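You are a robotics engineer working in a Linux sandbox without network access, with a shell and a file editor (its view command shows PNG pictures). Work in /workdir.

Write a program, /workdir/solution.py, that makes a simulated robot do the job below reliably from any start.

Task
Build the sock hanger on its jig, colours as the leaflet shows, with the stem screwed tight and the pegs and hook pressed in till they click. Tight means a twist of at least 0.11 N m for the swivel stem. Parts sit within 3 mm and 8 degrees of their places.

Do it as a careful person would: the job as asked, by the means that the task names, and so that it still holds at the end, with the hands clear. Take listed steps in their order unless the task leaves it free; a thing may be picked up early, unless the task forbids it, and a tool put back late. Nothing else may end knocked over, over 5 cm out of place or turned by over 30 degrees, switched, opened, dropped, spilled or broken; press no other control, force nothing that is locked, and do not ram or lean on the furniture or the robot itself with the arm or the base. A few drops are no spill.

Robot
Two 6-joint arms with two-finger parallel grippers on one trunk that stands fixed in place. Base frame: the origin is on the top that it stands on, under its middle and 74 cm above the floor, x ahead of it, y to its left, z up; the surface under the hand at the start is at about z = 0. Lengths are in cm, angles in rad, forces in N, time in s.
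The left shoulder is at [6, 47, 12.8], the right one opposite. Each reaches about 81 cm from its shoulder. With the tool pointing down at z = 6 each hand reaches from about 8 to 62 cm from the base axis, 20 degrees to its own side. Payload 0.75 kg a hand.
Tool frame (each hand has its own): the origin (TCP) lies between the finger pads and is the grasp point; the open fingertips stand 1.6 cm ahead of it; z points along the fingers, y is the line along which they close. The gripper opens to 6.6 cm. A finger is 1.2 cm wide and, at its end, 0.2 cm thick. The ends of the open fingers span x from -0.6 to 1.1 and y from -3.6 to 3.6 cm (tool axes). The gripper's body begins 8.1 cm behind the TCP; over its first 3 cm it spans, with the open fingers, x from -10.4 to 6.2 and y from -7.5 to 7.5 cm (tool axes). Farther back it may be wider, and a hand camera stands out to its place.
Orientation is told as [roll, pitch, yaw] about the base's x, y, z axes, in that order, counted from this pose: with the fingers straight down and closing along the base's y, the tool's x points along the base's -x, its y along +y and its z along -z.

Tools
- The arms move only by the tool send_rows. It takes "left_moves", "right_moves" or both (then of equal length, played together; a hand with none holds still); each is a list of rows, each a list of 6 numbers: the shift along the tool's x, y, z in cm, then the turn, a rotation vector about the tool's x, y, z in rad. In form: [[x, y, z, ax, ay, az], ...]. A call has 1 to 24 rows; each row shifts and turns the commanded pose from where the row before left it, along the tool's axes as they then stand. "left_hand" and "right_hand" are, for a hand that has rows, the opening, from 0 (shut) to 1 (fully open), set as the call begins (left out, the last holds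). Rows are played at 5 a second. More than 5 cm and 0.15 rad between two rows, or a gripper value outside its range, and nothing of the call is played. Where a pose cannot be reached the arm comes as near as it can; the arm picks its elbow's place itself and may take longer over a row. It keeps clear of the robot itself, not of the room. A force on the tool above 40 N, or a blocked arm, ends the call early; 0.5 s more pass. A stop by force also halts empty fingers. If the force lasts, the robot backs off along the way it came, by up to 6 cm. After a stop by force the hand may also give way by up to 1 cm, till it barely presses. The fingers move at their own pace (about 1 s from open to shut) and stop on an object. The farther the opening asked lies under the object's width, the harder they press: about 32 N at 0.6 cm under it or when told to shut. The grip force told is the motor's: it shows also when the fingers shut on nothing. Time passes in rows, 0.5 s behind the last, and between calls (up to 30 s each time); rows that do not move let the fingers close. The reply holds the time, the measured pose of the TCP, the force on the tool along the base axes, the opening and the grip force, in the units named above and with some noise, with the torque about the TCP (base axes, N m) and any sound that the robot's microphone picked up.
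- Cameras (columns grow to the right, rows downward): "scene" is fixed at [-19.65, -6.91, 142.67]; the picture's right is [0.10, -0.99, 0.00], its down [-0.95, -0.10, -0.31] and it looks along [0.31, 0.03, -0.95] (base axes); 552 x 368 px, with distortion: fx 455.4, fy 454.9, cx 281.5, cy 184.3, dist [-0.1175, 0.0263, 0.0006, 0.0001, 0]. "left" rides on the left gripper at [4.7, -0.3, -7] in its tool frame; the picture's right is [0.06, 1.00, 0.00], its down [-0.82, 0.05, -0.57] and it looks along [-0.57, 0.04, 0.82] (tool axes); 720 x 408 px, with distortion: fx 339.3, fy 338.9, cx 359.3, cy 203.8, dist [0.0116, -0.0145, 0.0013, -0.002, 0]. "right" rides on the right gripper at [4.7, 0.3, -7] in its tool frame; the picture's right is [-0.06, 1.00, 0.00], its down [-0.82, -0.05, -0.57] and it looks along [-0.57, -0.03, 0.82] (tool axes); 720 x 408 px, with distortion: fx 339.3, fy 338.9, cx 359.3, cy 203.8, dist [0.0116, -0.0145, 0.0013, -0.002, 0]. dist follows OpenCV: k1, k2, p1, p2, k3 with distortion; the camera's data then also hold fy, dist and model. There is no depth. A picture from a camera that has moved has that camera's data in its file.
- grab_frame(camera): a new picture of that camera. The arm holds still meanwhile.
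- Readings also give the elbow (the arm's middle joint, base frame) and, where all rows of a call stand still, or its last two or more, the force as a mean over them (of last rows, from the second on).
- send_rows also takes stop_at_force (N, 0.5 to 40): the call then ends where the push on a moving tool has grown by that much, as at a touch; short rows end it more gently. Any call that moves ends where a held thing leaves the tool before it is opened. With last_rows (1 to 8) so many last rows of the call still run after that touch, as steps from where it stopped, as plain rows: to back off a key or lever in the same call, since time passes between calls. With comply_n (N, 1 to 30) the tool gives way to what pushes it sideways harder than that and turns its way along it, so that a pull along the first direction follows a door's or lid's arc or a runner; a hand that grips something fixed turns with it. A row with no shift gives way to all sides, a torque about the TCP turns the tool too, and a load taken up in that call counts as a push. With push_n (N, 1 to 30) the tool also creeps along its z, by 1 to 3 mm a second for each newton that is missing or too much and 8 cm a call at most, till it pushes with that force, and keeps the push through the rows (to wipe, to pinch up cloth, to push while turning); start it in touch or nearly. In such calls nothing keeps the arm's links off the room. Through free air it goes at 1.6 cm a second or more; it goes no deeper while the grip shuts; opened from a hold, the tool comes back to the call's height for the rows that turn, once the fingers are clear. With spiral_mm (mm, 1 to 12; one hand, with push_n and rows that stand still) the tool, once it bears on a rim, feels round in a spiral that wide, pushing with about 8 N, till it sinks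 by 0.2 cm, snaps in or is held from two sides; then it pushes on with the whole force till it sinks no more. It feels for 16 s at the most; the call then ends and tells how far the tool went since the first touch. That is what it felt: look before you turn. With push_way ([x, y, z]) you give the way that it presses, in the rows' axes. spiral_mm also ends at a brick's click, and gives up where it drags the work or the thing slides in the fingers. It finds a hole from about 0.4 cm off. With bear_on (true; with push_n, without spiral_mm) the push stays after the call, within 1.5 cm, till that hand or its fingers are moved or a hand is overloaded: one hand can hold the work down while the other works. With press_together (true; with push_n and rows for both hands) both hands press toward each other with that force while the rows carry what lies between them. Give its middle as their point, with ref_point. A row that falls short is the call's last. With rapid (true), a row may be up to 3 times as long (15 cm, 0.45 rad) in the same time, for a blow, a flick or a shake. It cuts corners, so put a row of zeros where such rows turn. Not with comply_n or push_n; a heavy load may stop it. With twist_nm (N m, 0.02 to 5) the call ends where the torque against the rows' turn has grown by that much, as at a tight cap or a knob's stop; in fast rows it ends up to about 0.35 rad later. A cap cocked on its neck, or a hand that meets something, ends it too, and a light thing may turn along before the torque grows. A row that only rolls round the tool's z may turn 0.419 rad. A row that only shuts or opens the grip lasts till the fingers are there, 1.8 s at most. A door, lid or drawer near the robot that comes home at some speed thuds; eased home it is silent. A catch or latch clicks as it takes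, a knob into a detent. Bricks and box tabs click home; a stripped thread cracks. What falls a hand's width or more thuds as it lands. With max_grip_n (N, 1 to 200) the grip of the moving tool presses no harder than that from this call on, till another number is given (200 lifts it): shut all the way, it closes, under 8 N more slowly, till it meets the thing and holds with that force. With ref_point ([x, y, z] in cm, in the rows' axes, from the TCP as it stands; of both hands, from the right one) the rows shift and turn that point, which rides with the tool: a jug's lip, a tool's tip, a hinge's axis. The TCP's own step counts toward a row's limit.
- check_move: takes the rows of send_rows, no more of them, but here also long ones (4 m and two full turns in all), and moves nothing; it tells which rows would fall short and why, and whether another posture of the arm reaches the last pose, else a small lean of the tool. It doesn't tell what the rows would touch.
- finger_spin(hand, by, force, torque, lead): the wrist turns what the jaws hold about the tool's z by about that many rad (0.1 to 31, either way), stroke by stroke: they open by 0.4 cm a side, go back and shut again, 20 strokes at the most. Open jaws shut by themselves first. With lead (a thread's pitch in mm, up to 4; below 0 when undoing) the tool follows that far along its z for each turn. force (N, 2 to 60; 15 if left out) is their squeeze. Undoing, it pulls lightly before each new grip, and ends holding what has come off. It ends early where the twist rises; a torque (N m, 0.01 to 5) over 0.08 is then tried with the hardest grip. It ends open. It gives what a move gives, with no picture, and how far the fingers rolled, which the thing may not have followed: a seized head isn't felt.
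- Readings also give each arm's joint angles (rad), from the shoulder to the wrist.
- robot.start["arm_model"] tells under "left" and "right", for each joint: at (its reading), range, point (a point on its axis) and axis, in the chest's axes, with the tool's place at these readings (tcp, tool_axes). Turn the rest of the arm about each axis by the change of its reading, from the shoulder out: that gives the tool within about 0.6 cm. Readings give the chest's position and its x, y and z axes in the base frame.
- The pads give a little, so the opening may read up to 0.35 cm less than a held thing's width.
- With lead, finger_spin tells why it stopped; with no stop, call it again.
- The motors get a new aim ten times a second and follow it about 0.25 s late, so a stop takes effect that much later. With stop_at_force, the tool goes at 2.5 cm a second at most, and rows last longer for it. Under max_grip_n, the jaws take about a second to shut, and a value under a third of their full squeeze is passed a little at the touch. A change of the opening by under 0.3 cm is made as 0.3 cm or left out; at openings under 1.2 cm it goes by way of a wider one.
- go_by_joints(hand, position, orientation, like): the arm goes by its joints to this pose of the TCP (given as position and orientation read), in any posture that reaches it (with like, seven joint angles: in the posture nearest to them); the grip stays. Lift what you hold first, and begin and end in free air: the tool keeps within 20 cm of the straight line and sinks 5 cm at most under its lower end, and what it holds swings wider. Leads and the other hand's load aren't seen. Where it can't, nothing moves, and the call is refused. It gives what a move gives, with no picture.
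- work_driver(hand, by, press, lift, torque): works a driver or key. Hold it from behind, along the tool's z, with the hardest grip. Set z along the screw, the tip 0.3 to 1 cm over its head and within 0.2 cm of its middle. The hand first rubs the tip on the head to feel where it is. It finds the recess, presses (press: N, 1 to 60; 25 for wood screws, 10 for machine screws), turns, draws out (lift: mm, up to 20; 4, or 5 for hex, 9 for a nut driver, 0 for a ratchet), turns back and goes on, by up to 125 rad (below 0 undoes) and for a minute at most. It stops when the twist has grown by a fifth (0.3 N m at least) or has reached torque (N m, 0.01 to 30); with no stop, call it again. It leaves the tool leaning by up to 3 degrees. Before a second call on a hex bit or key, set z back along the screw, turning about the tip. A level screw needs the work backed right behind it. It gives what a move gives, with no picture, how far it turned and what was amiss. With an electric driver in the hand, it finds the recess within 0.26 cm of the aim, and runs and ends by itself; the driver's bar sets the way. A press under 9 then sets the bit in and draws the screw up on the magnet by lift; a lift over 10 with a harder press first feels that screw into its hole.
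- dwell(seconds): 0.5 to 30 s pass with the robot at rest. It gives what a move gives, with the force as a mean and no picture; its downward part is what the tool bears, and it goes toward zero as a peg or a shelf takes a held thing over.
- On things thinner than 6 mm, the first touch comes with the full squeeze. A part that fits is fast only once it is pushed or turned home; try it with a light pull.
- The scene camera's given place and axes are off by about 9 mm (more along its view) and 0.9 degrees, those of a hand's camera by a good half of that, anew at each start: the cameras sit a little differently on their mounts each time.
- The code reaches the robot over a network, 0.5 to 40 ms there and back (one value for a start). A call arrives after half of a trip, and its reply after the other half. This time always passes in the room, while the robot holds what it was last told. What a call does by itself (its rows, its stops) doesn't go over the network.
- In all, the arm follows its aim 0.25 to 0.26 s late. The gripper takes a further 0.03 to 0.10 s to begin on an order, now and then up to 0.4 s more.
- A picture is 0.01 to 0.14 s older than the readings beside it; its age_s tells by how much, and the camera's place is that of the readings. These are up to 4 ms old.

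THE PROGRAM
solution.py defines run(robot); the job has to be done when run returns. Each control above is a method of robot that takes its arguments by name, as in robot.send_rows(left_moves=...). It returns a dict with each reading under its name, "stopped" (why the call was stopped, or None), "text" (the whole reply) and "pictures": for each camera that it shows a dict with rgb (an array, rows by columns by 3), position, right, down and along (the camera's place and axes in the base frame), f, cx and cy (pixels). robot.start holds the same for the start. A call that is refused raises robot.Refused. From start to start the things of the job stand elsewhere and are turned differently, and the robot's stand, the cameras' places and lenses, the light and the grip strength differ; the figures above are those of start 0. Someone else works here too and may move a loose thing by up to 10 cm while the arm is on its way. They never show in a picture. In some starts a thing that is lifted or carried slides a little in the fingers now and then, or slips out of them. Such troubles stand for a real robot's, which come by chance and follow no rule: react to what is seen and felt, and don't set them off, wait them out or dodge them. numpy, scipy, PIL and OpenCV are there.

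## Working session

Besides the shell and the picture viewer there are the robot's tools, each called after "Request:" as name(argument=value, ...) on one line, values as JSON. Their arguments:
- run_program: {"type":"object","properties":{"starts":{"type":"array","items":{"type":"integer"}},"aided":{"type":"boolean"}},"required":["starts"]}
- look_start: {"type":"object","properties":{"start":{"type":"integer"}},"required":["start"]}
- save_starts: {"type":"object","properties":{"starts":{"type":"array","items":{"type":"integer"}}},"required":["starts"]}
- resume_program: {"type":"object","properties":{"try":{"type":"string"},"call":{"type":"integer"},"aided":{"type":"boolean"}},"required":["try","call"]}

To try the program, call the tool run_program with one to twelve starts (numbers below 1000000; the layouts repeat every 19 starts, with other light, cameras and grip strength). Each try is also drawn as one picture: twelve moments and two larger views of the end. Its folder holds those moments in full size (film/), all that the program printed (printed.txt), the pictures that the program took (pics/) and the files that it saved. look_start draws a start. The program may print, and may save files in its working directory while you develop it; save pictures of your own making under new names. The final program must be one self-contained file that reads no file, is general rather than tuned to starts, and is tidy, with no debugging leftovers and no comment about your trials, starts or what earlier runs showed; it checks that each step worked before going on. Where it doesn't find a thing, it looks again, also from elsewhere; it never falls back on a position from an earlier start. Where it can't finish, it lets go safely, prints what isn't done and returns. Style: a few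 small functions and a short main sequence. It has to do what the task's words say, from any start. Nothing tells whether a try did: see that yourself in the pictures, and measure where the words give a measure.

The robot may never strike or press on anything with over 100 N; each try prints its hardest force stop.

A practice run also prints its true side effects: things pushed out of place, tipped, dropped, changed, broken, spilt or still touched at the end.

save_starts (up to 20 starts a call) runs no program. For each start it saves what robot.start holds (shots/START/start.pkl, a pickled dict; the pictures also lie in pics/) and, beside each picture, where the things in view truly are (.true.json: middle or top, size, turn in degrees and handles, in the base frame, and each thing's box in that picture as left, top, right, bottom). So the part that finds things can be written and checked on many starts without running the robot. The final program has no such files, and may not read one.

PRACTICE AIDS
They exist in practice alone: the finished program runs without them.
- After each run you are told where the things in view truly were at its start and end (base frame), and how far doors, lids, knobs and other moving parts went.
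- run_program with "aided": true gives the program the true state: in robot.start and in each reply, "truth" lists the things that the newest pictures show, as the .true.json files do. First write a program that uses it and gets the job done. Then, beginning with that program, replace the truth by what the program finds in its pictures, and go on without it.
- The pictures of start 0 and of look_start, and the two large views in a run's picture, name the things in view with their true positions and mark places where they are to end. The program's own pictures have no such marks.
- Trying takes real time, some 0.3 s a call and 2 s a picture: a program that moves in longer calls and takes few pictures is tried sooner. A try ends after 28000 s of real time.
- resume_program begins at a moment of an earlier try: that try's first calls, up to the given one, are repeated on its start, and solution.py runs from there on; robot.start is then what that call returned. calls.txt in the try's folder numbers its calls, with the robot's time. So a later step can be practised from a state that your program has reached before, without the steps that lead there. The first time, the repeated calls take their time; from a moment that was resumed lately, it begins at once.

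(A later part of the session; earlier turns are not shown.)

```bash
cd /workdir && cat src/e_handling.py
```

```text
# ---------------------------------------------------------------- taking parts up and laying them down

Move = namedtuple("Move", "score room arm q poses width part hold")
Grip = namedtuple("Grip", "along opening tilts skews")  # along: how far below the part's origin; angles in degrees
APPROACH = shift(0, 0, -np.array([10, 6.5, 4, 2, 0]))
AMPLE, ENOUGH = .8, .3  # room round the hand
BENT = 1.05  # an arm whose elbow is straighter than this is hard to steer
MOUNTING_GRIPS = {PEG: Grip(0, 3.3, (50, 57, 64, 70), [0]), STEM: Grip(0, 4.4, (26, 36, 50, 65), [0]),
                  HOOK: Grip(0, 4.2, (26, 36, 50, 65), [0])}
ANY_TILT = (-112, -97, -82, -67, -52, 52, 67, 82, 97, 112)
FREEING_GRIPS = [Grip(0, 3.2, ANY_TILT, [0]),
                 *(Grip(along, 2.2, ANY_TILT, (-30, -15, 0, 15, 30)) for along in (2.4, 3.6, 4.8))]


def best(moves):
    return max(filter(None, moves), key=lambda move: move.score, default=None)


def choose(bench, arms, paths, width, solids, costs=0, part=None, holds=None, loaded=False):
    """Of some paths for a hand, the one with the most room less its cost; None if no arm can follow any."""
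    shape, moves, steps = hand(width), [], paths.shape[1] - loaded
    lowest = (paths[:, -1, Z, :3] @ shape[:, :3].T - shape[:, 3]).min(1) + paths[:, -1, Z, 3]
    for arm in arms:
        q, around = arm.joints(paths), [*solids, *bench.other(arm).solids(PARK)]
        able = np.flatnonzero((np.abs(np.diff(q, axis=1)) < .5).all((1, 2)) & (lowest > .13))
        price = costs + .04 * norm(q[:, 0] - arm.q, axis=1) + 1.2 * np.maximum(BENT - q[..., 2].min(1), 0)
        price += .4 * sum(norm(q[:, 0] - move.q, axis=1) < .4 for move in bench.failed if move.arm is arm)
        rooms, checked = np.full(len(q), AMPLE), np.zeros(len(q), int)
        while len(able):  # only the paths that may still win are checked further, from their ends back
            top = able[np.argsort((price - rooms)[able])[:60]]
            if checked[top[0]] == steps:
                k = top[0]
                hold = None if holds is None else holds[k]
                moves.append(Move(rooms[k] - price[k], rooms[k], arm, q[k, 0], paths[k], width, part, hold))
                break
            top = top[checked[top] < steps]
            checked[top] += 1
            balls = arm.balls(q[top, -checked[top]], width, loaded)
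            rooms[top] = np.minimum(rooms[top], clearance(balls, around, AMPLE))
    return best(moves)


def plan_grasp(bench, part, grip):
    spins = np.arange(0, 6.2, np.pi / (2 if part.kind is HOOK else 18))
    spin, tilt, skew, depth = grid(spins, np.radians(grip.tilts), np.radians(grip.skews), (.9, 1.2))
    holds = shift(.2, 0, depth) @ turn(Y, np.pi + tilt) @ turn(Z, spin) @ shift(0, 0, grip.along)
    spot = shift(at(part.pose @ shift(0, 0, -grip.along)))
    tools = spot @ turn(Z, skew) @ inv(spot) @ part.pose @ inv(holds)
    good = tools[:, Z, Z] < -.7 + .3 * (part.pose[Z, Z] > .9)
    costs = .5 * (depth - .9) + .3 * np.abs(skew) + .8 * np.abs(tools[:, Z, Y]) + .3 * tools[:, Z, Z] + .1 * np.abs(tilt)
    solids = bench.solids([part]) + part.solids(-.8)
    return choose(bench, bench.arms, tools[good, None] @ APPROACH, grip.opening, solids, costs[good], part, holds[good])


def plan_push(bench, peg):
    """A stroke of the shut fingertips that slides a peg along what hems it in, out into the open."""
    pegs = [thing for thing in bench.loose if thing.kind is PEG]
    walls = bench.solids(pegs)
    heading, stroke = grid(np.r_[-1.6:-.3:.3, -.2:.25:.1, .4:1.7:.3], (4, 7, 10, 13))
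    ways = shift(at(peg.pose)) @ turn(Z, heading + np.arctan2(-peg.pose[Y, Z], -peg.pose[X, Z]))
    steps = np.linspace(0, 1, 8)[:, None, None] * stroke[:, None] * ways[:, :3, X]
    rooms = clearance(carry_balls(shift(steps + .3 * UP) @ peg.pose, peg.kind.balls), walls)
    gain = clearance(np.c_[at(peg.pose) + steps[-1], 0 * stroke][:, None], walls, 4) + 2 * rooms[-1]
    free = np.flatnonzero(rooms.min(0) > min(rooms[0, 0], 0) - .25)
    k, facing, lean, rake = grid(free, AROUND[::2], np.arange(-.6, .7, .15), (-.3, 0, .3))
    k = k.astype(int)
    starts = ways[k] @ shift(-1.6 - .8 * np.abs(np.sin(heading[k])) - .5 * np.abs(np.cos(facing)), 0, -.55)
    tools = starts @ turn(X, lean) @ turn(Y, np.pi + rake) @ turn(Z, facing) @ shift(-.2, 0, -TIP)
    strokes = shift(np.array([.4, .75, 1.1])[:, None] * steps[-1][k, None]) @ tools[:, None]
    good = clearance(carry_balls(tools, hand(0)[:2 * len(FINGER)]), [s for other in pegs for s in other.solids()]) > .15
    paths = np.concatenate([tools[:, None] @ APPROACH, strokes], 1)
    costs = (.01 * stroke - .08 * gain)[k] + .1 * np.hypot(lean, rake)
    return choose(bench, bench.arms, paths[good], 0, walls, costs[good], peg)


def plan_pick(bench, parts):
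    """What to do first to get one of the parts, and with which move: take it, or free a peg, or push one out."""
    pegs = [part for part in parts if part.kind is PEG]
    beside = [thing for thing in bench.loose if thing.kind is PEG and thing not in parts and
              any(clearance(carry_balls(thing.pose, PEG.balls), part.solids()) < 2.5 for part in parts)]
    options = []
    for action, moves in (("take", (plan_grasp(bench, part, MOUNTING_GRIPS[part.kind]) for part in parts)),
                          ("free", (plan_grasp(bench, peg, grip) for peg in pegs for grip in FREEING_GRIPS)),
                          ("push", (plan_push(bench, peg) for peg in pegs)),
                          ("free", (plan_grasp(bench, peg, grip) for peg in beside for grip in FREEING_GRIPS))):
        move = best(moves)
        if move and move.room > ENOUGH:
            return action, move
        options += [(action, move)] if move and move.room > -ENOUGH else []
    if not options:
        raise Trouble("the part cannot be reached" if parts else "the part was not found")
    return max(options, key=lambda option: option[1].room)


def begin(bench, move):
    bench.move = move
    bench.park(bench.other(move.arm))
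    bench.go(move.arm, move.q, move.width)


def aim(bench, kind, colour):
    """Brings a hand to the start of the best move, looks from there and plans anew, till the plan stands."""
    for looks in range(7):
        action, move = plan_pick(bench, bench.all(kind, colour))
        stands = looks and norm((move.q - move.arm.q)[:5]) < .25
        begin(bench, move if stands else move._replace(width=max(move.width, 3.3)))
        if stands:
            return action, move
        bench.check(bench.picture(move.arm))
    raise Trouble("the looks at the %s %s do not agree" % (colour, kind.name))


def close_on(move):
    """Goes in from the start of a move and grips its part."""
    arm = move.arm
    try:
        arm.trace(move.poses[1:3], .3)
        arm.trace(move.poses[3:], .15)
        arm.grip(0)
        if arm.width < .3:
            raise Trouble("the fingers missed the %s" % move.part)
    except Trouble:
        back_out(move)
        raise
    arm.load, arm.hold = move.part, move.hold


def back_out(move):
    move.arm.load = None
    move.arm.grip(move.width)
    move.arm.slide(move.poses[0])


def take(bench, move):
    """Grips the part and draws it clear."""
    close_on(move)
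    bench.loose.remove(move.part)
    way_out = plan_lift(bench, move.arm)
    if way_out is None or way_out.room < -.5:
        back_out(move)
        raise Trouble("the %s cannot be lifted" % move.part)
    move.arm.trace(way_out.poses[[2, 4]], .45)
    move.arm.slide(way_out.poses[-1])


def plan_lift(bench, arm):
    """A move that raises what has been gripped, first drawing it sideways if something overhangs it."""
    tool = arm.tool()
    heading, pull, back, twist = grid(np.arange(0, 6.2, np.pi / 8), (0, 1, 2.5, 4, 6), (0, .5, 1), (-.6, -.3, 0, .3, .6))
    aside = pull[:, None] * np.c_[np.cos(heading), np.sin(heading), 0 * pull]
    rise = UP - back[:, None] * (UP + tool[:3, Z])
    steps = [shift(at(tool) + up * rise + share * aside) @ turn(Z, share * twist) @ shift(-at(tool))
             for up, share in ((0, 0), (1, .3), (2, .7), (3, 1), (4.5, 1), (6, 1), (7.5, 1), (10, 1))]
    costs = .03 * pull + .1 * back + .2 * np.abs(twist)
    paths = np.stack(steps, 1) @ tool
    return choose(bench, [arm], paths, arm.width, bench.solids(), costs, loaded=True)


def lay_down(bench, arm):
    """Lays the held part on a free spot of the table, where it is easy to take again."""
    part, grip = arm.load, MOUNTING_GRIPS[arm.load.kind]
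    x, y, yaw = grid(np.arange(12, 56, 3), np.arange(-45, 46, 3), AROUND)
    rests = shift(x, y, .1) @ turn(Z, yaw) @ part.kind.rests[0]
    again = rests @ turn(Z, np.pi) @ inv(shift(.2, 0, .9) @ turn(Y, np.pi + np.radians(grip.tilts[1])))
    good = clearance(carry_balls(rests, part.kind.balls), bench.solids()) > 2.9
    good &= np.isfinite(arm.joints(again[:, None] @ APPROACH)).all((1, 2))
    rests, again = rests[good], again[good]
    costs = .015 * norm(at(rests) - at(arm.tool()), axis=1) - .3 * clearance(carry_balls(again, hand(4)), bench.solids())
    k, spin, pitch = grid(np.argsort(costs)[:40], np.arange(0, 6.2, np.pi / 12), (0, .15, .4, .8))
    foot = shift(part.kind.balls[part.kind.balls[:, Z].argmin(), :3])
    tools = rests[k.astype(int)] @ foot @ turn(Y, pitch) @ inv(foot) @ turn(Z, spin) @ inv(arm.hold)
    costs = costs[k.astype(int)] + 2 * np.abs(tools[:, Z, Y]) + 4 * pitch + .3 * tools[:, Z, Z]
    paths = shift(0, 0, np.array([10, 5, 1.5, 0])) @ tools[:, None]
    move = choose(bench, [arm], paths, grip.opening, bench.solids(), costs)
    if move is None:
        raise Trouble("no place was found to lay the %s down" % part)
    begin(bench, move._replace(width=None))
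    with suppress(Trouble):
        arm.trace(move.poses[2:], .25)
    bench.loose.append(let_go(arm))
    arm.slide(move.poses[0])


def let_go(arm):
    """Opens the fingers. Returns the part, with the pose that it was left in."""
    part, part.pose = arm.load, arm.tool() @ arm.hold
    arm.grip(MOUNTING_GRIPS[part.kind].opening)
    arm.load = None
    return part


def push(move):
    arm = move.arm
    try:
        arm.trace(move.poses[1:5], .15)
        arm.trace(move.poses[5:], .3)
    finally:
        arm.slide(arm.tool() @ APPROACH[0])
    move.part.pose = shift(.85 * (at(move.poses[-1]) - at(move.poses[4]))) @ move.part.pose


def fetch(bench, kind, colour):
    """Takes up a part with a grip that it can be mounted with. Returns the arm that holds it."""
    for _ in range(8):
        action, move = aim(bench, kind, colour)
        if action == "push":
            push(move)
            for view in bench.look_down([at(move.part.pose)[:2]]):
                bench.check(view)
            continue
        take(bench, move)
        if action == "take":
            return move.arm
        lay_down(bench, move.arm)
    raise Trouble("no %s %s could be got free" % (colour, kind.name))
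```

```bash
cd /workdir && cat src/f_job.py; cat dev/shim.py; cat dev/ed.py; cat dev/ol.sh dev/lg.sh
```

```text
# ---------------------------------------------------------------- building the hanger

Seat = namedtuple("Seat", "kind colour x y")
HOME = {PEG: 9.1, STEM: 12.5, HOOK: 15.3}  # heights of the parts' origins: when home,
ENTERED = {PEG: 12.7, STEM: 13.1, HOOK: 15.8}  # when set in far enough to be let go,
DIPPED = {PEG: 14.2, STEM: 13.3, HOOK: 16.0}  # when in but not yet caught,
HOVER = {PEG: 16.7, STEM: 15.3, HOOK: 17.9}  # and when clear above their seats
TIGHT = .2  # N m as read: the twist asked for, and the wrist's own friction


def seat_pose(bench, seat, height):
    return bench.ring @ shift(seat.x, seat.y, height)


def read_leaflet(bench):
    """The parts' seats in the leaflet's order, with the colours that its view from above gives the eyes."""
    sheet = bench.all(LEAFLET, "white")[0].pose @ shift(0, -15.1, -6.05) @ turn(Y, -np.pi / 2)
    x, y, scale = grid(*[np.arange(-3, 3, .15)] * 2, (.34, .354, .37))
    places = sheet @ shift(x, y, 0) @ (np.eye(4) * np.c_[scale, scale, 0 * scale, 1 + 0 * scale][:, None])
    for arm in sorted(bench.arms, key=lambda arm: norm(arm.shoulder - at(sheet))):
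        bench.park(bench.other(arm))
        facing = np.arctan2(sheet[Y, Z], sheet[X, Z])
        for view in bench.look(arm, cameras(at(sheet), facing + np.array([-.3, 0, .3]), (.6, .8, 1), (17, 20, 24))):
            match = ring_match(view, places, 1.5)
            eyes = carry(places[match.argmax()], EYES)
            red, yellow = (evidence([view], colour, eyes, 1.5)[0].reshape(3, 4).mean(1) for colour in ("red", "yellow"))
            colours = np.where(red > .3, "red", np.where(yellow > .3, "yellow", "white")).tolist()
            if match.max() > .25 and len(set(colours)) == 3:
                pegs = [Seat(PEG, colours[k // 4], x, y) for k, (x, y, _) in enumerate(EYES)]
                return pegs + [Seat(STEM, "black", 0, 0), Seat(HOOK, "blue", 0, 0)]
    raise Trouble("the leaflet could not be read")


def watch(bench, arm, backdrop, covers=()):
    """Measures with the other hand's camera how the part lies in the fingers, where it can only slide and swing."""
    part, tool, view = arm.load, arm.tool(), bench.picture(backdrop.arm)
    view.keep_new(part.colour, backdrop)
    view.fill_gaps(part.colour)
    near, far = sorted(arm.fingers(), key=lambda points: norm(points.mean(0) - at(view.pose)))
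    for points in (near, *covers, *[far] * (part.colour in ("white", "black"))):
        view.hide(points)
    x, z, swing = grid(*[np.arange(-1.2, 1.3, .15)] * 2, np.arange(-1.2, 1.25, .05))
    poses = tool @ shift(at(arm.hold)) @ shift(x, 0, z) @ turn(Y, swing) @ shift(-at(arm.hold)) @ arm.hold
    shade, seen = evidence([view], part.colour, carry(poses, part.kind.body))
    part.pose = poses[np.argmax((shade - .5 * seen).mean(1) - .04 * np.hypot(x, z) - .08 * np.abs(swing))]
    part.refine([view], (.3, 0, .3, 0, .1, 0), tool, (2.5, 1.3))
    shade, seen = evidence([view], part.colour, carry(part.pose, part.kind.body))
    if shade.sum() < .55 * seen.sum() or seen.mean() < .1:
        raise Trouble("the %s is not seen in the fingers" % part)
    arm.hold = inv(tool) @ part.pose


def inspect(bench, seat):
    """Looks at a seat from two sides, and notes whether its part stands in it, and how high."""
    views, part = [], Thing(seat.kind, seat.colour, seat_pose(bench, seat, ENTERED[seat.kind]))
    bench.placed[seat] = part
    for arm in bench.arms:
        bench.park(bench.other(arm))
        views += bench.look_across(arm, part, arm.sign * np.arange(.3, 2.5, .2))
    for view in views:
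        view.maps = {"white": view.colour("shaded white"), "black": view.colour("jet")}
        view.fill_gaps(part.colour)
    bench.all(LEAFLET, "white")[0].hide_in(views)
    height, spin = grid(np.arange(HOME[seat.kind] - .4, ENTERED[seat.kind] + 1.5, .1), np.arange(0, 6.2, np.pi / 12))
    poses = seat_pose(bench, seat, height) @ turn(Z, spin)
    part.pose = poses[part.match(views, poses)[0].argmax()]
    part.refine(views, (.1, .1, .3, .02, .02, .2))
    if part.match(views)[0] < .4:
        del bench.placed[seat]


def upright(bench, seat, pose, height):
    """The pose, turned as little as can be, that stands upright over the seat."""
    righted = from_row(np.r_[0, 0, 0, np.cross(pose[:3, Z], UP)]) @ pose
    return shift(at(seat_pose(bench, seat, height)) - at(righted)) @ righted


def holding(bench, arm, seat, height):
    """The tool's pose that holds its part upright over the seat."""
    return upright(bench, seat, arm.tool() @ arm.hold, height) @ inv(arm.hold)


def come_near(bench, arm, seat):
    """Brings the held part near its seat, and the other hand's camera to the side. Returns that camera's view."""
    heights = np.array([HOVER[seat.kind], ENTERED[seat.kind]])
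    paths = seat_pose(bench, seat, heights) @ turn(Z, np.arange(0, 6.2, np.pi / 18))[:, None] @ inv(arm.hold)
    paths = np.concatenate([shift(0, 0, 3) @ paths[:, :1] @ shift(0, 0, -6), paths], 1)
    move = choose(bench, [arm], paths, 4.4, bench.solids())
    if move is None or move.room < ENOUGH:
        raise Trouble("the %s cannot be brought to its seat as it is held" % arm.load)
    begin(bench, move._replace(width=None))
    tool, askew = move.poses[1], np.tile(np.arange(-1.2, 1.3, .2), 2)
    sides = np.arctan2(tool[Y, Y], tool[X, Y]) + np.repeat([0, np.pi], len(askew) // 2) + askew
    arm.load.pose = tool @ arm.hold
    for view in bench.look_across(bench.other(arm), arm.load, sides, arm.solids(arm.joints(tool)), askew ** 2):
        arm.trace([tool], .3)
        return view
    raise Trouble("the %s cannot be looked at" % arm.load)


def off_seat(bench, part, seat):
    """How far the part's axis strays from its seat's."""
    return norm(carry(inv(seat_pose(bench, seat, 0)) @ part.pose, part.kind.balls[:, :3] * UP)[:, :2], axis=1).max()


def set_in(bench, arm, seat):
    """Sets the held part into its seat. It must be seen to be in before it catches, for then it would lift the ring."""
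    part = arm.load
    eye = at(seat_pose(bench, seat, np.repeat([6.5, RING_TOP], 8)) @ turn(Z, np.tile(AROUND, 2)) @ shift(1.4, 0, 0))
    for _ in range(4):
        backdrop = come_near(bench, arm, seat)
        watch(bench, arm, backdrop)
        if part.pose[Z, Z] < .97:
            continue
        poses = [holding(bench, arm, seat, height) for height in np.linspace(HOVER[seat.kind], DIPPED[seat.kind], 3)]
        with suppress(Trouble):
            arm.trace(poses[:1], .2)
            arm.trace(poses[1:], .15)
        with suppress(Trouble):
            watch(bench, arm, backdrop, [eye] * (seat.kind is PEG))
            if off_seat(bench, part, seat) < .6 and part.pose[Z, 3] < DIPPED[seat.kind] + .6:
                break
        arm.slide(poses[0], .6)
    else:
        raise Trouble("the %s does not go into its seat" % part)
    with suppress(Trouble):
        arm.trace([shift(0, 0, ENTERED[seat.kind] - DIPPED[seat.kind]) @ poses[-1]], .25)
    leave(bench, arm, seat)


def leave(bench, arm, seat):
    """Lets go of the part in its seat, and takes the hand away."""
    bench.placed[seat] = let_go(arm)
    heading, rise, back = grid(AROUND, (1, 3), (2.5, 4))
    away = shift(np.cos(heading) * .3, np.sin(heading) * .3, rise) @ arm.tool() @ shift(0, 0, -back)
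    steps = np.linspace(0, 1, 4)[:, None, None] * to_row(inv(arm.tool()) @ away)
    paths = arm.tool() @ np.stack([from_row(step) for step in steps], 1)
    move = choose(bench, [arm], paths, arm.width, bench.solids(), -.02 * (rise + back))
    if move:
        arm.slide(move.poses[-1])


def press_peg(bench, seat):
    """Presses a peg home with the shut fingertips."""
    peg = bench.placed[seat]
    facing, lean, roll = grid(AROUND, (0, .15, .3, .45), AROUND)
    tools = turn(Z, facing) @ turn(Y, np.pi - lean) @ turn(Z, roll) @ shift(-.2, 0, -TIP)
    corners = carry(tools, grid((-.42, .82), (-.6, .6), [TIP]).T)
    weights = np.exp(-corners[..., 2:] / .05)
    tools = shift(-(weights * corners).sum(1) / weights.sum(1)) @ tools  # with the place that touches at the origin
    heights = np.array([peg.pose[Z, 3] + 3, peg.pose[Z, 3] + .8, HOME[PEG]]) + .7
    move = choose(bench, bench.arms, seat_pose(bench, seat, heights) @ tools[:, None], .8, bench.solids([peg]), 2 * lean)
    if move is None or move.room < ENOUGH:
        raise Trouble("the %s cannot be reached from above" % peg)
    begin(bench, move)
    move.arm.trace(move.poses[1:2], .15)
    try:
        move.arm.press(move.poses[2])
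    finally:
        move.arm.slide(move.poses[0])


def press_hook(bench, seat):
    """Grips the hook where it stands on the stem, and presses it home."""
    hook = bench.placed[seat]
    move = plan_grasp(bench, hook, MOUNTING_GRIPS[HOOK])
    if move is None or move.room < ENOUGH:
        raise Trouble("the hook cannot be reached on the stem")
    arm = move.arm
    begin(bench, move)
    close_on(move)
    try:
        arm.press(holding(bench, arm, seat, HOME[HOOK]))
    finally:
        leave(bench, arm, seat)


def stroke(bench, arm, seat, squeeze):
    """Winds the open hand back, grips the stem and turns it on. Returns whether it is tight."""
    roll = -arm.sign * np.eye(6)[5]
    arm.follow([arm.q - (arm.q @ roll + 2.6) * roll])
    arm.trace([upright(bench, seat, arm.tool() @ turn(Y, np.pi), HOME[STEM] + 1.1) @ turn(Y, np.pi)], .12)
    try:
        arm.grip(0, max_grip_n=squeeze)
        if abs(arm.width - 2.5) > .3:
            raise Trouble("the stem is not between the fingers")
        with suppress(Stopped):
            arm.play([arm.aim + 5 * roll], twist_nm=TIGHT - .05)
        arm.play(arm.aim + np.array([.05, .1, .15, .15])[:, None] * roll)
        return abs(arm.reply[arm.side + "_ft_torque"][Z]) > TIGHT
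    finally:
        arm.grip(4.2, max_grip_n=200)


def tighten_stem(bench, seat):
    """Screws the stem down by strokes of the wrist, with a grip that slips before the thread comes to harm."""
    paths = seat_pose(bench, seat, HOME[STEM] + np.array([5, 3, 1.1])) @ (turn(Z, AROUND) @ turn(Y, np.pi))[:, None]
    move = choose(bench, bench.arms, paths, 4.2, bench.solids([bench.placed[seat]]))
    if move is None:
        raise Trouble("the stem cannot be reached from above")
    begin(bench, move)
    move.arm.trace(move.poses[1:])
    try:
        tight = any(stroke(bench, move.arm, seat, squeeze) for squeeze in (22, 22, 22, 22, 22, 26, 30))
    finally:
        move.arm.slide(shift(0, 0, 4) @ move.arm.tool())
    if not tight:
        raise Trouble("the stem does not come tight")


def make_fast(bench, seat):
    """Screws the stem tight, or presses a peg or the hook in unless it has clicked already."""
    if seat.kind is STEM:
        tighten_stem(bench, seat)
        inspect(bench, seat)
        if seat not in bench.placed or abs(bench.placed[seat].pose[Z, 3] - HOME[STEM]) > .35:
            raise Trouble("the stem is not seen to be home")
        return
    if not any(arm.clicked for arm in bench.arms):
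        (press_peg if seat.kind is PEG else press_hook)(bench, seat)
    if not any(arm.clicked for arm in bench.arms):
        raise Trouble("the %s did not click" % bench.placed[seat])
    bench.placed[seat].pose[Z, 3] = HOME[seat.kind]


def mount(bench, seat):
    """Puts a part into its seat and makes it fast. A second try begins with a fresh look at everything."""
    if bench.begun == seat:
        inspect(bench, seat)
        bench.survey()
    bench.begun = seat
    if seat not in bench.placed:
        for arm in bench.arms:
            arm.clicked = False
        set_in(bench, fetch(bench, seat.kind, seat.colour), seat)
    make_fast(bench, seat)


def prepare(bench):
    """Finds the ring and the things round it. Returns the seats, in the leaflet's order."""
    if bench.ring is None:
        calibrate(bench)
    bench.survey()
    return read_leaflet(bench)


def clear_hands(bench):
    """Lays down what the hands still hold, and parks them."""
    for arm in bench.arms:
        if arm.load:
            arm.grip(0)
            if arm.width > .3:
                lay_down(bench, arm)
        arm.load = None
    for arm in bench.arms:
        bench.park(arm)
        arm.settle()


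def persist(bench, step, *details, tries=5):
    """Does a step; after trouble, clears the hands and tries again."""
    for attempt in range(tries):
        try:
            if attempt:
                clear_hands(bench)
            return step(bench, *details)
        except (Trouble, bench.robot.Refused) as trouble:
            print("Trouble:", trouble)
            bench.failed += [bench.move] if bench.move else []
    raise Trouble("given up after %d tries" % tries)


def run(robot):
    bench, todo = Bench(robot), None
    try:
        todo = persist(bench, prepare)
        while todo:
            persist(bench, mount, todo[0])
            todo.pop(0)
        print("The hanger is built.")
    except Trouble as trouble:
        left = ", ".join("%s %s" % (seat.colour, seat.kind.name) for seat in todo) if todo else "the whole hanger"
        print("Not done (%s): %s" % (trouble, left))
    with suppress(Trouble):
        persist(bench, clear_hands, tries=2)


# ======== dev shim
import pickle as _pk, time as _tm, traceback as _tb
np.set_printoptions(linewidth=220, suppress=True, precision=2)
_F = open('log.txt', 'w', buffering=1); _D = dict(views=[], calls=0, depth=0, bench=None, truth=[], events=[], last={})
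def _log(*a): print(' ' * _D['depth'] + ' '.join(str(x) for x in a), file=_F)
def _fmt(x):
    if isinstance(x, Move): return 'Move(%s room %.2f score %.2f w%s to %s z%s q%s %s)' % (x.arm.side, x.room, x.score, x.width, at(x.poses[-1]), x.poses[-1][:3, 2], x.q, _fmt(x.part))
    if isinstance(x, Thing): return '%s@%s%s' % (x, at(x.pose), x.pose[:3, 2])
    if isinstance(x, Arm): return x.side
    if isinstance(x, Bench): return ''
    if isinstance(x, Seat): return '%s %s(%.1f,%.1f)' % (x.colour, x.kind.name, x.x, x.y)
    if isinstance(x, Kind): return x.name
    if isinstance(x, View): return 'view%d' % x.n
    if isinstance(x, (tuple, list)): return '[' + ' '.join(_fmt(y) for y in x[:5]) + ']'
    if isinstance(x, np.ndarray) and x.size > 8: return 'arr'
    return str(x)
def _W():
    b = _D['bench']; r = [t for t in _D['ring0']]
    return b.ring @ inv(shift(r[0], r[1], 0)) if r and b.ring is not None else np.eye(4)
def _err(t):
    mid = {'peg': -3.1, 'stem': -.6, 'hook': 3.2, 'stand': -3.1}.get(t.kind.name)
    T = [x for x in _D['truth'] if x['name'].endswith(t.kind.name)]
    if mid is None or not T: return ''
    c = at(inv(_W()) @ t.pose @ shift(0, 0, mid)); x = min(T, key=lambda x: norm(x['centre'] - c))
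    return 'TRUE-EST %s tilt %s/%.0f' % (x['centre'] - c, x['tilt'], np.degrees(np.arccos(t.pose[2, 2].clip(-1, 1)))) if norm(x['centre'] - c) < 8 else 'TRUE?'
def _state():
    b = _D['bench']; f = lambda t: (t.kind.name, t.colour, t.pose)
    return dict(loose=[f(t) for t in b.loose], placed=[(k.x, k.y, *f(t)) for k, t in b.placed.items()], ring=b.ring, unseen=bool(b.unseen),
                arms={a.side: dict(q=a.q, aim=a.aim, sag=a.sag, width=a.width, errors=a.errors, table_tone=a.table_tone, mount=a.mount, hold=a.hold, load=a.load and f(a.load)) for a in b.arms})
def _wrap(owner, name, after=None):
    f = getattr(owner, name) if owner else globals()[name]
    def g(*a, **k):
        _log('>', name, *[_fmt(x) for x in a], 'call', _D['calls'], 'ev', len(_D['events'])); _D['depth'] += 1; t = _tm.process_time()
        _D['events'].append(dict(name=name, call=_D['calls'], view=len(_D['views']), state=_state(), args=[_fmt(x) for x in a]))
        try: r = f(*a, **k)
        except Exception as e:
            _D['depth'] -= 1; _log('!!', name, repr(e)[:200]); raise
        _D['depth'] -= 1; x = after(r, *a) if after else ''
        if r is not None or x: _log('<', name, '' if r is None else _fmt(r), x or '', 'cpu %.1f' % (_tm.process_time() - t))
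        return r
    setattr(owner, name, g) if owner else globals().__setitem__(name, g)
def _list(r, b, *a): return ''.join('\n' + ' ' * 12 + _fmt(t) for t in b.loose)
for _n in 'calibrate read_leaflet mount fetch take lay_down push come_near set_in leave press_peg press_hook tighten_stem stroke clear_hands'.split(): _wrap(None, _n)
_wrap(None, 'plan_pick', lambda r, *a: _err(r[1].part)); _wrap(Bench, 'survey', _list); _wrap(Bench, 'find_things'); _wrap(Bench, 'check', lambda r, b, v: str([len(b.all(PEG, c)) for c in ('red', 'white', 'yellow')]))
_wrap(None, 'watch', lambda r, b, a, *v: '%s hold %s %s %s' % (_fmt(a.load), at(a.hold), a.hold[:3, 2], _err(a.load))); _wrap(Arm, 'press')
_wrap(None, 'inspect', lambda r, b, s: _fmt(b.placed[s]) + ' ' + _err(b.placed[s]) if s in b.placed else 'EMPTY'); _wrap(None, 'plan_lift', lambda r, b, a: str(at(r.poses[-1]) - at(r.poses[0])) if r else 'NONE')
_m = Thing.match
def _match(self, views, poses=None):
    r = _m(self, views, poses)
    if poses is None and _D['events'][-1]['name'] in ('watch', 'inspect'): _log('match', self, '%.2f seen %.2f' % r)
    return r
Thing.match = _match
_pic = Bench.picture
def _picture(self, arm):
    v = _pic(self, arm); v.n = len(_D['views']); _log('pic', v.n, arm.side, 'call', _D['calls'], at(v.pose))
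    _D['views'].append(dict(v.__dict__, rgb=cv2.imencode('.jpg', v.rgb, [1, 97, cv2.IMWRITE_JPEG_SAMPLING_FACTOR, cv2.IMWRITE_JPEG_SAMPLING_FACTOR_444])[1], clear=None, maps={}, arm=arm.side, width=arm.width, truth=_D['truth'], call=_D['calls'])); return v
Bench.picture = _picture
_sl = Arm.slide
def _slide(self, goal, *a, **k):
    try: return _sl(self, goal, *a, **k)
    finally: _log('   miss', at(self.tool()) - at(goal))
Arm.slide = _slide
class _Robot:
    def __init__(s, r): s.r, s.start, s.Refused = r, r.start, r.Refused
    def seen(s, r):
        _D['calls'] += 1
        if r.get('pictures') and 'truth' in r:
            _D['truth'] = r['truth']
            for t in r['truth']:
                if t['name'] == 'hanger ring' and not _D['ring0']: _D['ring0'] = t['centre']
        return r
    def go_by_joints(s, **k):
        r = s.seen(s.r.go_by_joints(**k)); _log(' .', _D['calls'], 'go_by_joints'); return r
    def grab_frame(s, **k): return s.seen(s.r.grab_frame(**k))
    def send_rows(s, **k):
        r = s.seen(s.r.send_rows(**k)); side = 'left' if 'left_moves' in k else 'right'; a = _D['bench'].arms[side == 'right']; a.read(r)
        _log(' .', _D['calls'], r['time_s'], side[0], len(k[side + '_moves']), at(a.tool()), 'F', r[side + '_wrist_force'], 'Tz', r[side + '_ft_torque'][2], 'w', r[side + '_width'], r[side + '_grasp_force'], 'q', a.q[3:], ('HEARD %s' % r['heard']) if r.get('heard') else '', ('STOP ' + r['stopped']) if r['stopped'] else '')
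        odd = [l for l in r['text'].split('\n') if l.strip() and not l.startswith(('time_s', 'left_', 'right_', 'left joints', 'right joints', 'chest', 'heard', 'stops so', 'stopped'))]
        if odd: _log('TEXT', odd)
        return r
_init = Bench.__init__
def _binit(self, robot):
    _D['bench'] = self; _D['ring0'] = []; _init(self, robot)
    if globals().get('_SETUP'): _SETUP(self)
Bench.__init__ = _binit
_run = run
def run(robot):
    t = _tm.time()
    try: _run(_Robot(robot))
    except Exception: _log(_tb.format_exc()); print(_tb.format_exc()[-700:])
    finally:
        _pk.dump(dict(views=_D['views'], events=_D['events'], state=_state(), W=_W()), open('dump.pkl', 'wb'))
        print('calls', _D['calls'], 'pics', len(_D['views']), 'real %.0f cpu %.0f' % (_tm.time() - t, _tm.process_time()))
class Ed:
    def __init__(s,p): s.p='/workdir/'+p;s.s=open(s.p).read()
    def rep(s,a,b):
        assert s.s.count(a)>=1,a
        s.s=s.s.replace(a,b);s.w()
    def cut(s,a,b,new):
        i=s.s.index(a);j=s.s.index(b,i) if b else len(s.s);s.s=s.s[:i]+new+s.s[j:];s.w()
    def w(s): open(s.p,'w').write(s.s)
A,B,C,D,E,F=[Ed('src/'+n+'.py') for n in 'a_base b_vision c_things d_bench e_handling f_job'.split()];S=Ed('dev/shim.py')
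#!/bin/sh
# short outline: one line per mount
for r in "$@"; do echo "== $r"; awk '
/^> mount/{printf "\n%s %s c%s:",$3,$4,$(NF-2)}
/^> clear_hands/{printf " [clear]"}
/> (take|push|lay_down|set_in|press_peg|tighten_stem|survey|stroke|inspect|leave) /{n=$2; printf " %s",n; if(n=="take"||n=="push") printf "(%s %s c%s)",substr($3,6,1),$5,$(NF-2)}
/> watch /{printf " w"}
/> press /{printf " P"}
/HEARD/{printf " *%s*",$NF}
/^ *!! /{m=$0; sub(/^ *!! [a-z_]+ /,"",m); if(m!=last) printf " !!{c%s %s}",c,substr(m,9,48); last=m}
$1=="."{c=$2; last=""}' /workdir/runs/$r/log.txt; echo; done
#!/bin/sh
# lg.sh RUN from to : log lines between two call numbers (all detail);  lg.sh RUN : outline
f=$(ls -d /workdir/runs/$1)/log.txt
if [ -z "$2" ]; then grep -vE '^ *(\. [0-9]+ |miss|pic |match |[a-z]+ (peg|stem|hook|stand|leaflet)@)' $f | sed 's/  */ /g' | cut -c1-${W:-170}
else awk -v a=$2 -v b=$3 '$1=="."{c=$2} c>=a&&c<=b' $f | sed 's/  */ /g' | awk '$1=="miss"{printf " %s",$0;next}{printf "\n%s",substr($0,1,'${W:-170}')}'; echo; fi
```

```bash
cd /workdir && ls runs | tail -12 && W=200 sh dev/lg.sh 032_start5 1316 1345 | cut -c1-220
```

```text
030_start5
030_start6
031_start2
031_start5
032_start10
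032_start2
032_start5
032_start6
033_start2
033_start3
033_start6
033_start9

 . 1317 2233.7 l 5 [44.06 3.71 13.91] F [-1.6, 2.6, 8.7] Tz -0.03 w 2.24 29.3 q [ 1.2 1.24 -1.81]   miss [ 0.06 -0.07 1.24]
 . 1318 2235.0 l 4 [44.09 3.7 13.61] F [-1.9, 1.4, 10.3] Tz -0.06 w 2.24 29.2 q [ 1.21 1.23 -1.82]   miss [ 0.09 -0.07 0.94]
 . 1319 2236.7 l 5 [44.11 3.68 13.17] F [-2.6, 1.1, 9.6] Tz 0.04 w 2.24 28.9 q [ 1.2 1.23 -1.82]   miss [ 0.11 -0.1 0.5 ]
 . 1320 2238.1 l 4 [44.09 3.65 12.97] F [-1.0, 0.0, 9.9] Tz 0.02 w 2.24 28.9 q [ 1.2 1.23 -1.82]   miss [ 0.08 -0.13 0.3 ]
 . 1321 2239.4 l 4 [44.09 3.66 12.97] F [-0.1, -0.2, 9.6] Tz 0.05 w 2.24 29.6 q [ 1.2 1.23 -1.82]   miss [ 0.09 -0.12 0.3 ]
 > leave left yellow peg(8.1,8.1) call 1321 ev 303
 . 1322 2240.8 l 2 [44.08 3.66 12.98] F [0.5, -0.1, 0.3] Tz -0.03 w 3.33 0.1 q [ 1.2 1.23 -1.82] 
 TEXT ["left hand out of reach, approached as far as the arm can: row 1 (row 1: the arm can't take that pose from this posture; short by 0.0 cm and 0.052 rad)"]
 !! leave Stopped('the left arm did not follow')
 !! set_in Stopped('the left arm did not follow')
!! mount Stopped('the left arm did not follow')
> clear_hands call 1322 ev 304
 . 1323 2242.1 l 2 [44.09 3.65 12.98] F [0.5, -0.2, 0.1] Tz 0.04 w 2.24 29.0 q [ 1.2 1.23 -1.83] 
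 > lay_down left call 1323 ev 305
 . 1324 2247.8 r 24 [ 37.52 -38.73 34.79] F [3.8, 0.4, 2.6] Tz 0.05 w 6.6 0.0 q [ 0.1 1.67 -0.3 ] 
 . 1325 2249.2 r 4 [ 33.43 -42.5 35.11] F [2.4, 0.5, 2.4] Tz 0.09 w 6.6 0.0 q [ 0. 1.7 -0. ] 
 . 1326 2254.7 l 24 [21.8 10.66 13.31] F [-0.2, -0.8, 1.7] Tz -0.01 w 2.52 29.2 q [-0.43 1.04 -1.61] 
 . 1327 2255.6 l 2 [21.6 12.74 10. ] F [-0.3, -1.2, 0.8] Tz 0.04 w 2.52 29.4 q [-0.4 1.03 -1.62] 
 . 1328 2259.1 l 13 [21.85 11.59 3.22] F [-0.4, -1.0, 1.8] Tz 0.01 w 2.52 29.3 q [-0.43 0.86 -1.54]   miss [ 0.44 -0.41 -0.08]
 . 1329 2260.7 l 5 [21.52 11.91 3.13] F [0.6, -4.8, -0.7] Tz 0.05 w 2.52 28.9 q [-0.41 0.86 -1.55]   miss [ 0.11 -0.09 -0.17]
 . 1330 2262.5 l 5 [21.63 11.87 1.93] F [0.1, -1.1, 5.3] Tz 0.0 w 2.52 29.3 q [-0.44 0.82 -1.52]   miss [ 0.22 -0.13 0.12]
 . 1331 2263.7 l 3 [21.6 11.87 1.93] F [0.9, -3.2, 0.8] Tz 0.01 w 2.52 29.0 q [-0.44 0.81 -1.51]   miss [ 0.19 -0.13 0.12]
 . 1332 2265.2 l 2 [21.56 11.9 1.94] F [-0.2, 0.8, -0.9] Tz 0.0 w 3.33 0.1 q [-0.44 0.81 -1.51] 
 . 1333 2267.4 l 8 [20.87 12.72 11.46] F [0.4, 0.8, -3.2] Tz -0.01 w 3.33 0.0 q [-0.33 1.1 -1.68]   miss [-0.54 0.72 -0.34]
 . 1334 2272.8 l 24 [33.33 38.92 31.27] F [0.1, -0.1, -2.9] Tz -0.01 w 3.33 0.1 q [-0. 1.6 -0.32] 
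 . 1335 2274.3 l 5 [31.54 43.3 34.46] F [0.5, -1.7, -1.7] Tz -0.01 w 3.33 0.1 q [ 0.06 1.7 -0.08] 
 . 1336 go_by_joints
 . 1337 go_by_joints
> mount yellow peg(8.1,8.1) call 1337 ev 306
 > inspect yellow peg(8.1,8.1) call 1337 ev 307
 . 1338 2279.2 l 13 [40.62 9.41 14.37] F [-3.8, 2.8, -0.4] Tz 0.0 w 6.6 0.1 q [ 0.69 1.16 -0.6 ] 
 pic 338 left call 1339 [39.13 15.9 17.6 ]
 . 1340 2282.5 l 13 [33.59 42.51 35.29] F [2.9, -0.5, 2.1] Tz -0.06 w 6.6 0.1 q [-0. 1.73 0.01] 
 . 1341 2285.8 r 13 [39.19 -4.37 13.92] F [-4.1, -2.7, -0.6] Tz -0.05 w 6.6 0.1 q [ 0.34 0.83 -0.33] 
 pic 339 right call 1342 [ 35.22 -11.49 18.46]
 match yellow peg -0.00 seen 1.00
 < inspect EMPTY cpu 0.7
 > survey call 1342 ev 308
 . 1343 2289.4 r 14 [ 33.67 -42.54 35.2 ] F [3.4, 0.0, 2.9] Tz 0.03 w 6.6 0.1 q [-0.01 1.7 0. ] 
 . 1344 2291.6 l 8 [27.3 39.97 24.3 ] F [0.2, 0.8, 1.5] Tz -0.02 w 6.6 0.0 q [0.01 1.98 0.05] 
 pic 340 left call 1345 [26.32 40.15 31.48]
```

```bash
cd /workdir && W=200 sh dev/lg.sh 032_start10 548 556 | cut -c1-220;  W=200 sh dev/lg.sh 032_start10 742 754 | cut -c1-220
```

```text
 . 548 936.3 l 5 [31.2 11.2 16.98] F [-0.1, 0.1, -2.6] Tz 0.0 w 0.87 0.1 q [-0.03 1.51 -0.6 ]   miss [-0.06 0.07 -0.49]
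> mount white peg(-11.5,0.0) call 548 ev 130
 > fetch peg white call 548 ev 131
 > plan_pick [white peg@[ 13.86 -33.01 1.25][ 0.99 -0.11 0.13] white peg@[48.6 19.58 1.25][-0.82 0.55 0.13]] call 548 ev 132
 < plan_pick [free Move(left room 0.66 score 0.50 w2.2 to [51.5 17.7 1.99] z[ 0.12 -0.24 -0.96] q[ 0.49 0.44 1.35 0.15 1.16 -0.67] white peg@[48.6 19.58 1.25][-0.82 0.55 0.13])] TRUE-EST [-0.16 0.09 -
 . 549 938.7 l 7 [50.42 20.17 11.58] F [-3.9, 0.9, -1.4] Tz 0.04 w 3.27 0.2 q [ 0.15 1.16 -0.67] 
 pic 128 left call 550 [47.49 25.71 17.2 ]
 > check view128 call 550 ev 133
 < check [0, 2, 4] cpu 0.3
 > plan_pick [white peg@[ 13.86 -33.01 1.25][ 0.99 -0.11 0.13] white peg@[48.17 19.78 1.25][-0.8 0.58 0.13]] call 550 ev 134
 < plan_pick [free Move(right room 0.80 score 0.45 w2.2 to [ 11.48 -32.51 2.13] z[ 0.17 -0.25 -0.95] q[ 1.54 -0.38 2.36 -0.16 1.41 1.97] white peg@[ 13.86 -33.01 1.25][ 0.99 -0.11 0.13])] TRUE-EST [-0
 . 551 942.4 l 12 [34.11 42.17 35.32] F [2.7, 0.1, 3.2] Tz -0.04 w 3.27 0.0 q [ 0. 1.71 -0. ] 
 . 552 948.6 r 24 [ 44.02 -43.84 53.96] F [0.9, -0.7, 2.2] Tz 0.01 w 3.33 0.1 q [-0.85 1.02 1.08] 
 . 553 953.9 r 24 [ 10.01 -29.85 11.79] F [-0.1, 2.8, 1.9] Tz 0.03 w 3.33 0.0 q [-0.15 1.42 1.96] 
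 . 554 954.6 r 1 [ 9.98 -29.85 11.78] F [0.6, 2.0, 0.8] Tz 0.04 w 3.33 0.1 q [-0.15 1.42 1.96] 
 pic 129 right call 555 [ 3.89 -26.05 17. ]
 > check view129 call 555 ev 135
 < check [0, 2, 4] cpu 0.2
 > plan_pick [white peg@[48.17 19.78 1.25][-0.8 0.58 0.13] white peg@[ 13.92 -33.1 1.25][ 0.99 -0.1 0.13]] call 555 ev 136
 < plan_pick [take Move(right room 0.34 score 0.31 w3.3 to [ 14.37 -33.14 2.38] z[-0.22 0.02 -0.98] q[ 0.72 -0.46 2.4 0.19 1.37 0.77] white peg@[ 13.92 -33.1 1.25][ 0.99 -0.1 0.13])] TRUE-EST [-0.08 0
 !! fetch Trouble('no free way for the right arm')
!! mount Trouble('no free way for the right arm')
> clear_hands call 555 ev 137
 . 556 go_by_joints

 . 742 1265.9 l 6 [39.4 8.3 17.47] F [-4.0, 5.3, -2.6] Tz -0.02 w 0.87 0.2 q [-0.03 1.71 2.45]   miss [ 0.02 0.17 -0.63]
> mount yellow peg(-8.1,8.1) call 742 ev 191
 > fetch peg yellow call 742 ev 192
 > plan_pick [yellow peg@[ 42.93 -34.82 1.25][-0.29 -0.95 0.13] yellow peg@[ 15.75 -22.3 1.25][0.95 0.27 0.13] yellow peg@[51.51 12.83 1.25][ 0.57 -0.81 0.13]] call 742 ev 193
 < plan_pick [free Move(left room 0.80 score 0.89 w3.2 to [51.27 13.17 2.07] z[ 0.14 -0.2 -0.97] q[0.6 0.51 1.23 0.07 1.2 2.77] yellow peg@[51.51 12.83 1.25][ 0.57 -0.81 0.13])] TRUE-EST [-0.16 -0.28 
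 . 743 1268.5 l 7 [50.03 15.2 11.42] F [6.0, -4.2, 0.9] Tz -0.07 w 3.27 0.0 q [0.06 1.19 2.77] 
 pic 166 left call 744 [51.53 13.34 19.33]
 > check view166 call 744 ev 194
 < check [0, 0, 3] cpu 0.4
 > plan_pick [yellow peg@[ 42.93 -34.82 1.25][-0.29 -0.95 0.13] yellow peg@[ 15.75 -22.3 1.25][0.95 0.27 0.13] yellow peg@[51.57 12.72 1.25][ 0.64 -0.76 0.13]] call 744 ev 195
 < plan_pick [free Move(left room 0.80 score 0.92 w3.2 to [51.3 13.04 2.07] z[ 0.16 -0.19 -0.97] q[0.61 0.51 1.23 0.04 1.18 2.88] yellow peg@[51.57 12.72 1.25][ 0.64 -0.76 0.13])] TRUE-EST [-0.02 -0.0
 . 745 1270.5 l 2 [49.56 14.89 11.74] F [5.7, -4.4, 0.4] Tz -0.02 w 3.27 0.0 q [0.05 1.18 2.87] 
 > take Move(left room 0.80 score 0.92 w3.2 to [51.3 13.04 2.07] z[ 0.16 -0.19 -0.97] q[0.61 0.51 1.23 0.04 1.18 2.88] yellow peg@[51.57 12.72 1.25][ 0.64 -0.76 0.13]) call 745 ev 196
 . 746 1273.1 l 7 [50.2 14.29 8.58] F [-1.9, 0.8, 1.4] Tz -0.02 w 3.27 0.0 q [0.05 1.11 2.87]   miss [-0.06 0. 0.21]
 . 747 1274.9 l 6 [50.69 13.99 6.85] F [-2.8, 2.4, 8.3] Tz 0.03 w 3.27 0.0 q [0.04 1.07 2.87]   miss [0.03 0.18 0.91]
 . 748 1276.4 l 5 [50.72 13.98 6.85] F [-4.5, 4.3, 13.7] Tz 0.0 w 3.27 0.0 q [0.04 1.07 2.87]   miss [0.06 0.17 0.91]
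 . 749 1278.1 l 5 [50.8 13.87 6.93] F [-3.9, 3.1, 16.3] Tz 0.02 w 3.27 0.0 q [0.05 1.07 2.87]   miss [0.15 0.06 0.99]
 . 750 1279.0 l 2 [50.82 13.87 6.93] F [-3.3, 3.0, 15.6] Tz 0.07 w 3.27 0.1 q [0.05 1.07 2.87] 
 . 751 1280.5 l 5 [49.64 15.02 11.11] F [-0.9, 0.6, -1.8] Tz -0.05 w 3.27 0.1 q [0.05 1.17 2.87]   miss [-0.05 0.06 -0.65]
 !! take Trouble('something is in the way of the left hand')
 !! fetch Trouble('something is in the way of the left hand')
!! mount Trouble('something is in the way of the left hand')
> clear_hands call 751 ev 197
 . 752 1285.6 l 23 [33.97 42.06 35.03] F [2.6, -1.5, 2.9] Tz 0.03 w 3.27 0.0 q [-0. 1.7 0.02] 
 . 753 go_by_joints
 . 754 go_by_joints
> mount yellow peg(-8.1,8.1) call 754 ev 198
 > inspect yellow peg(-8.1,8.1) call 754 ev 199
```

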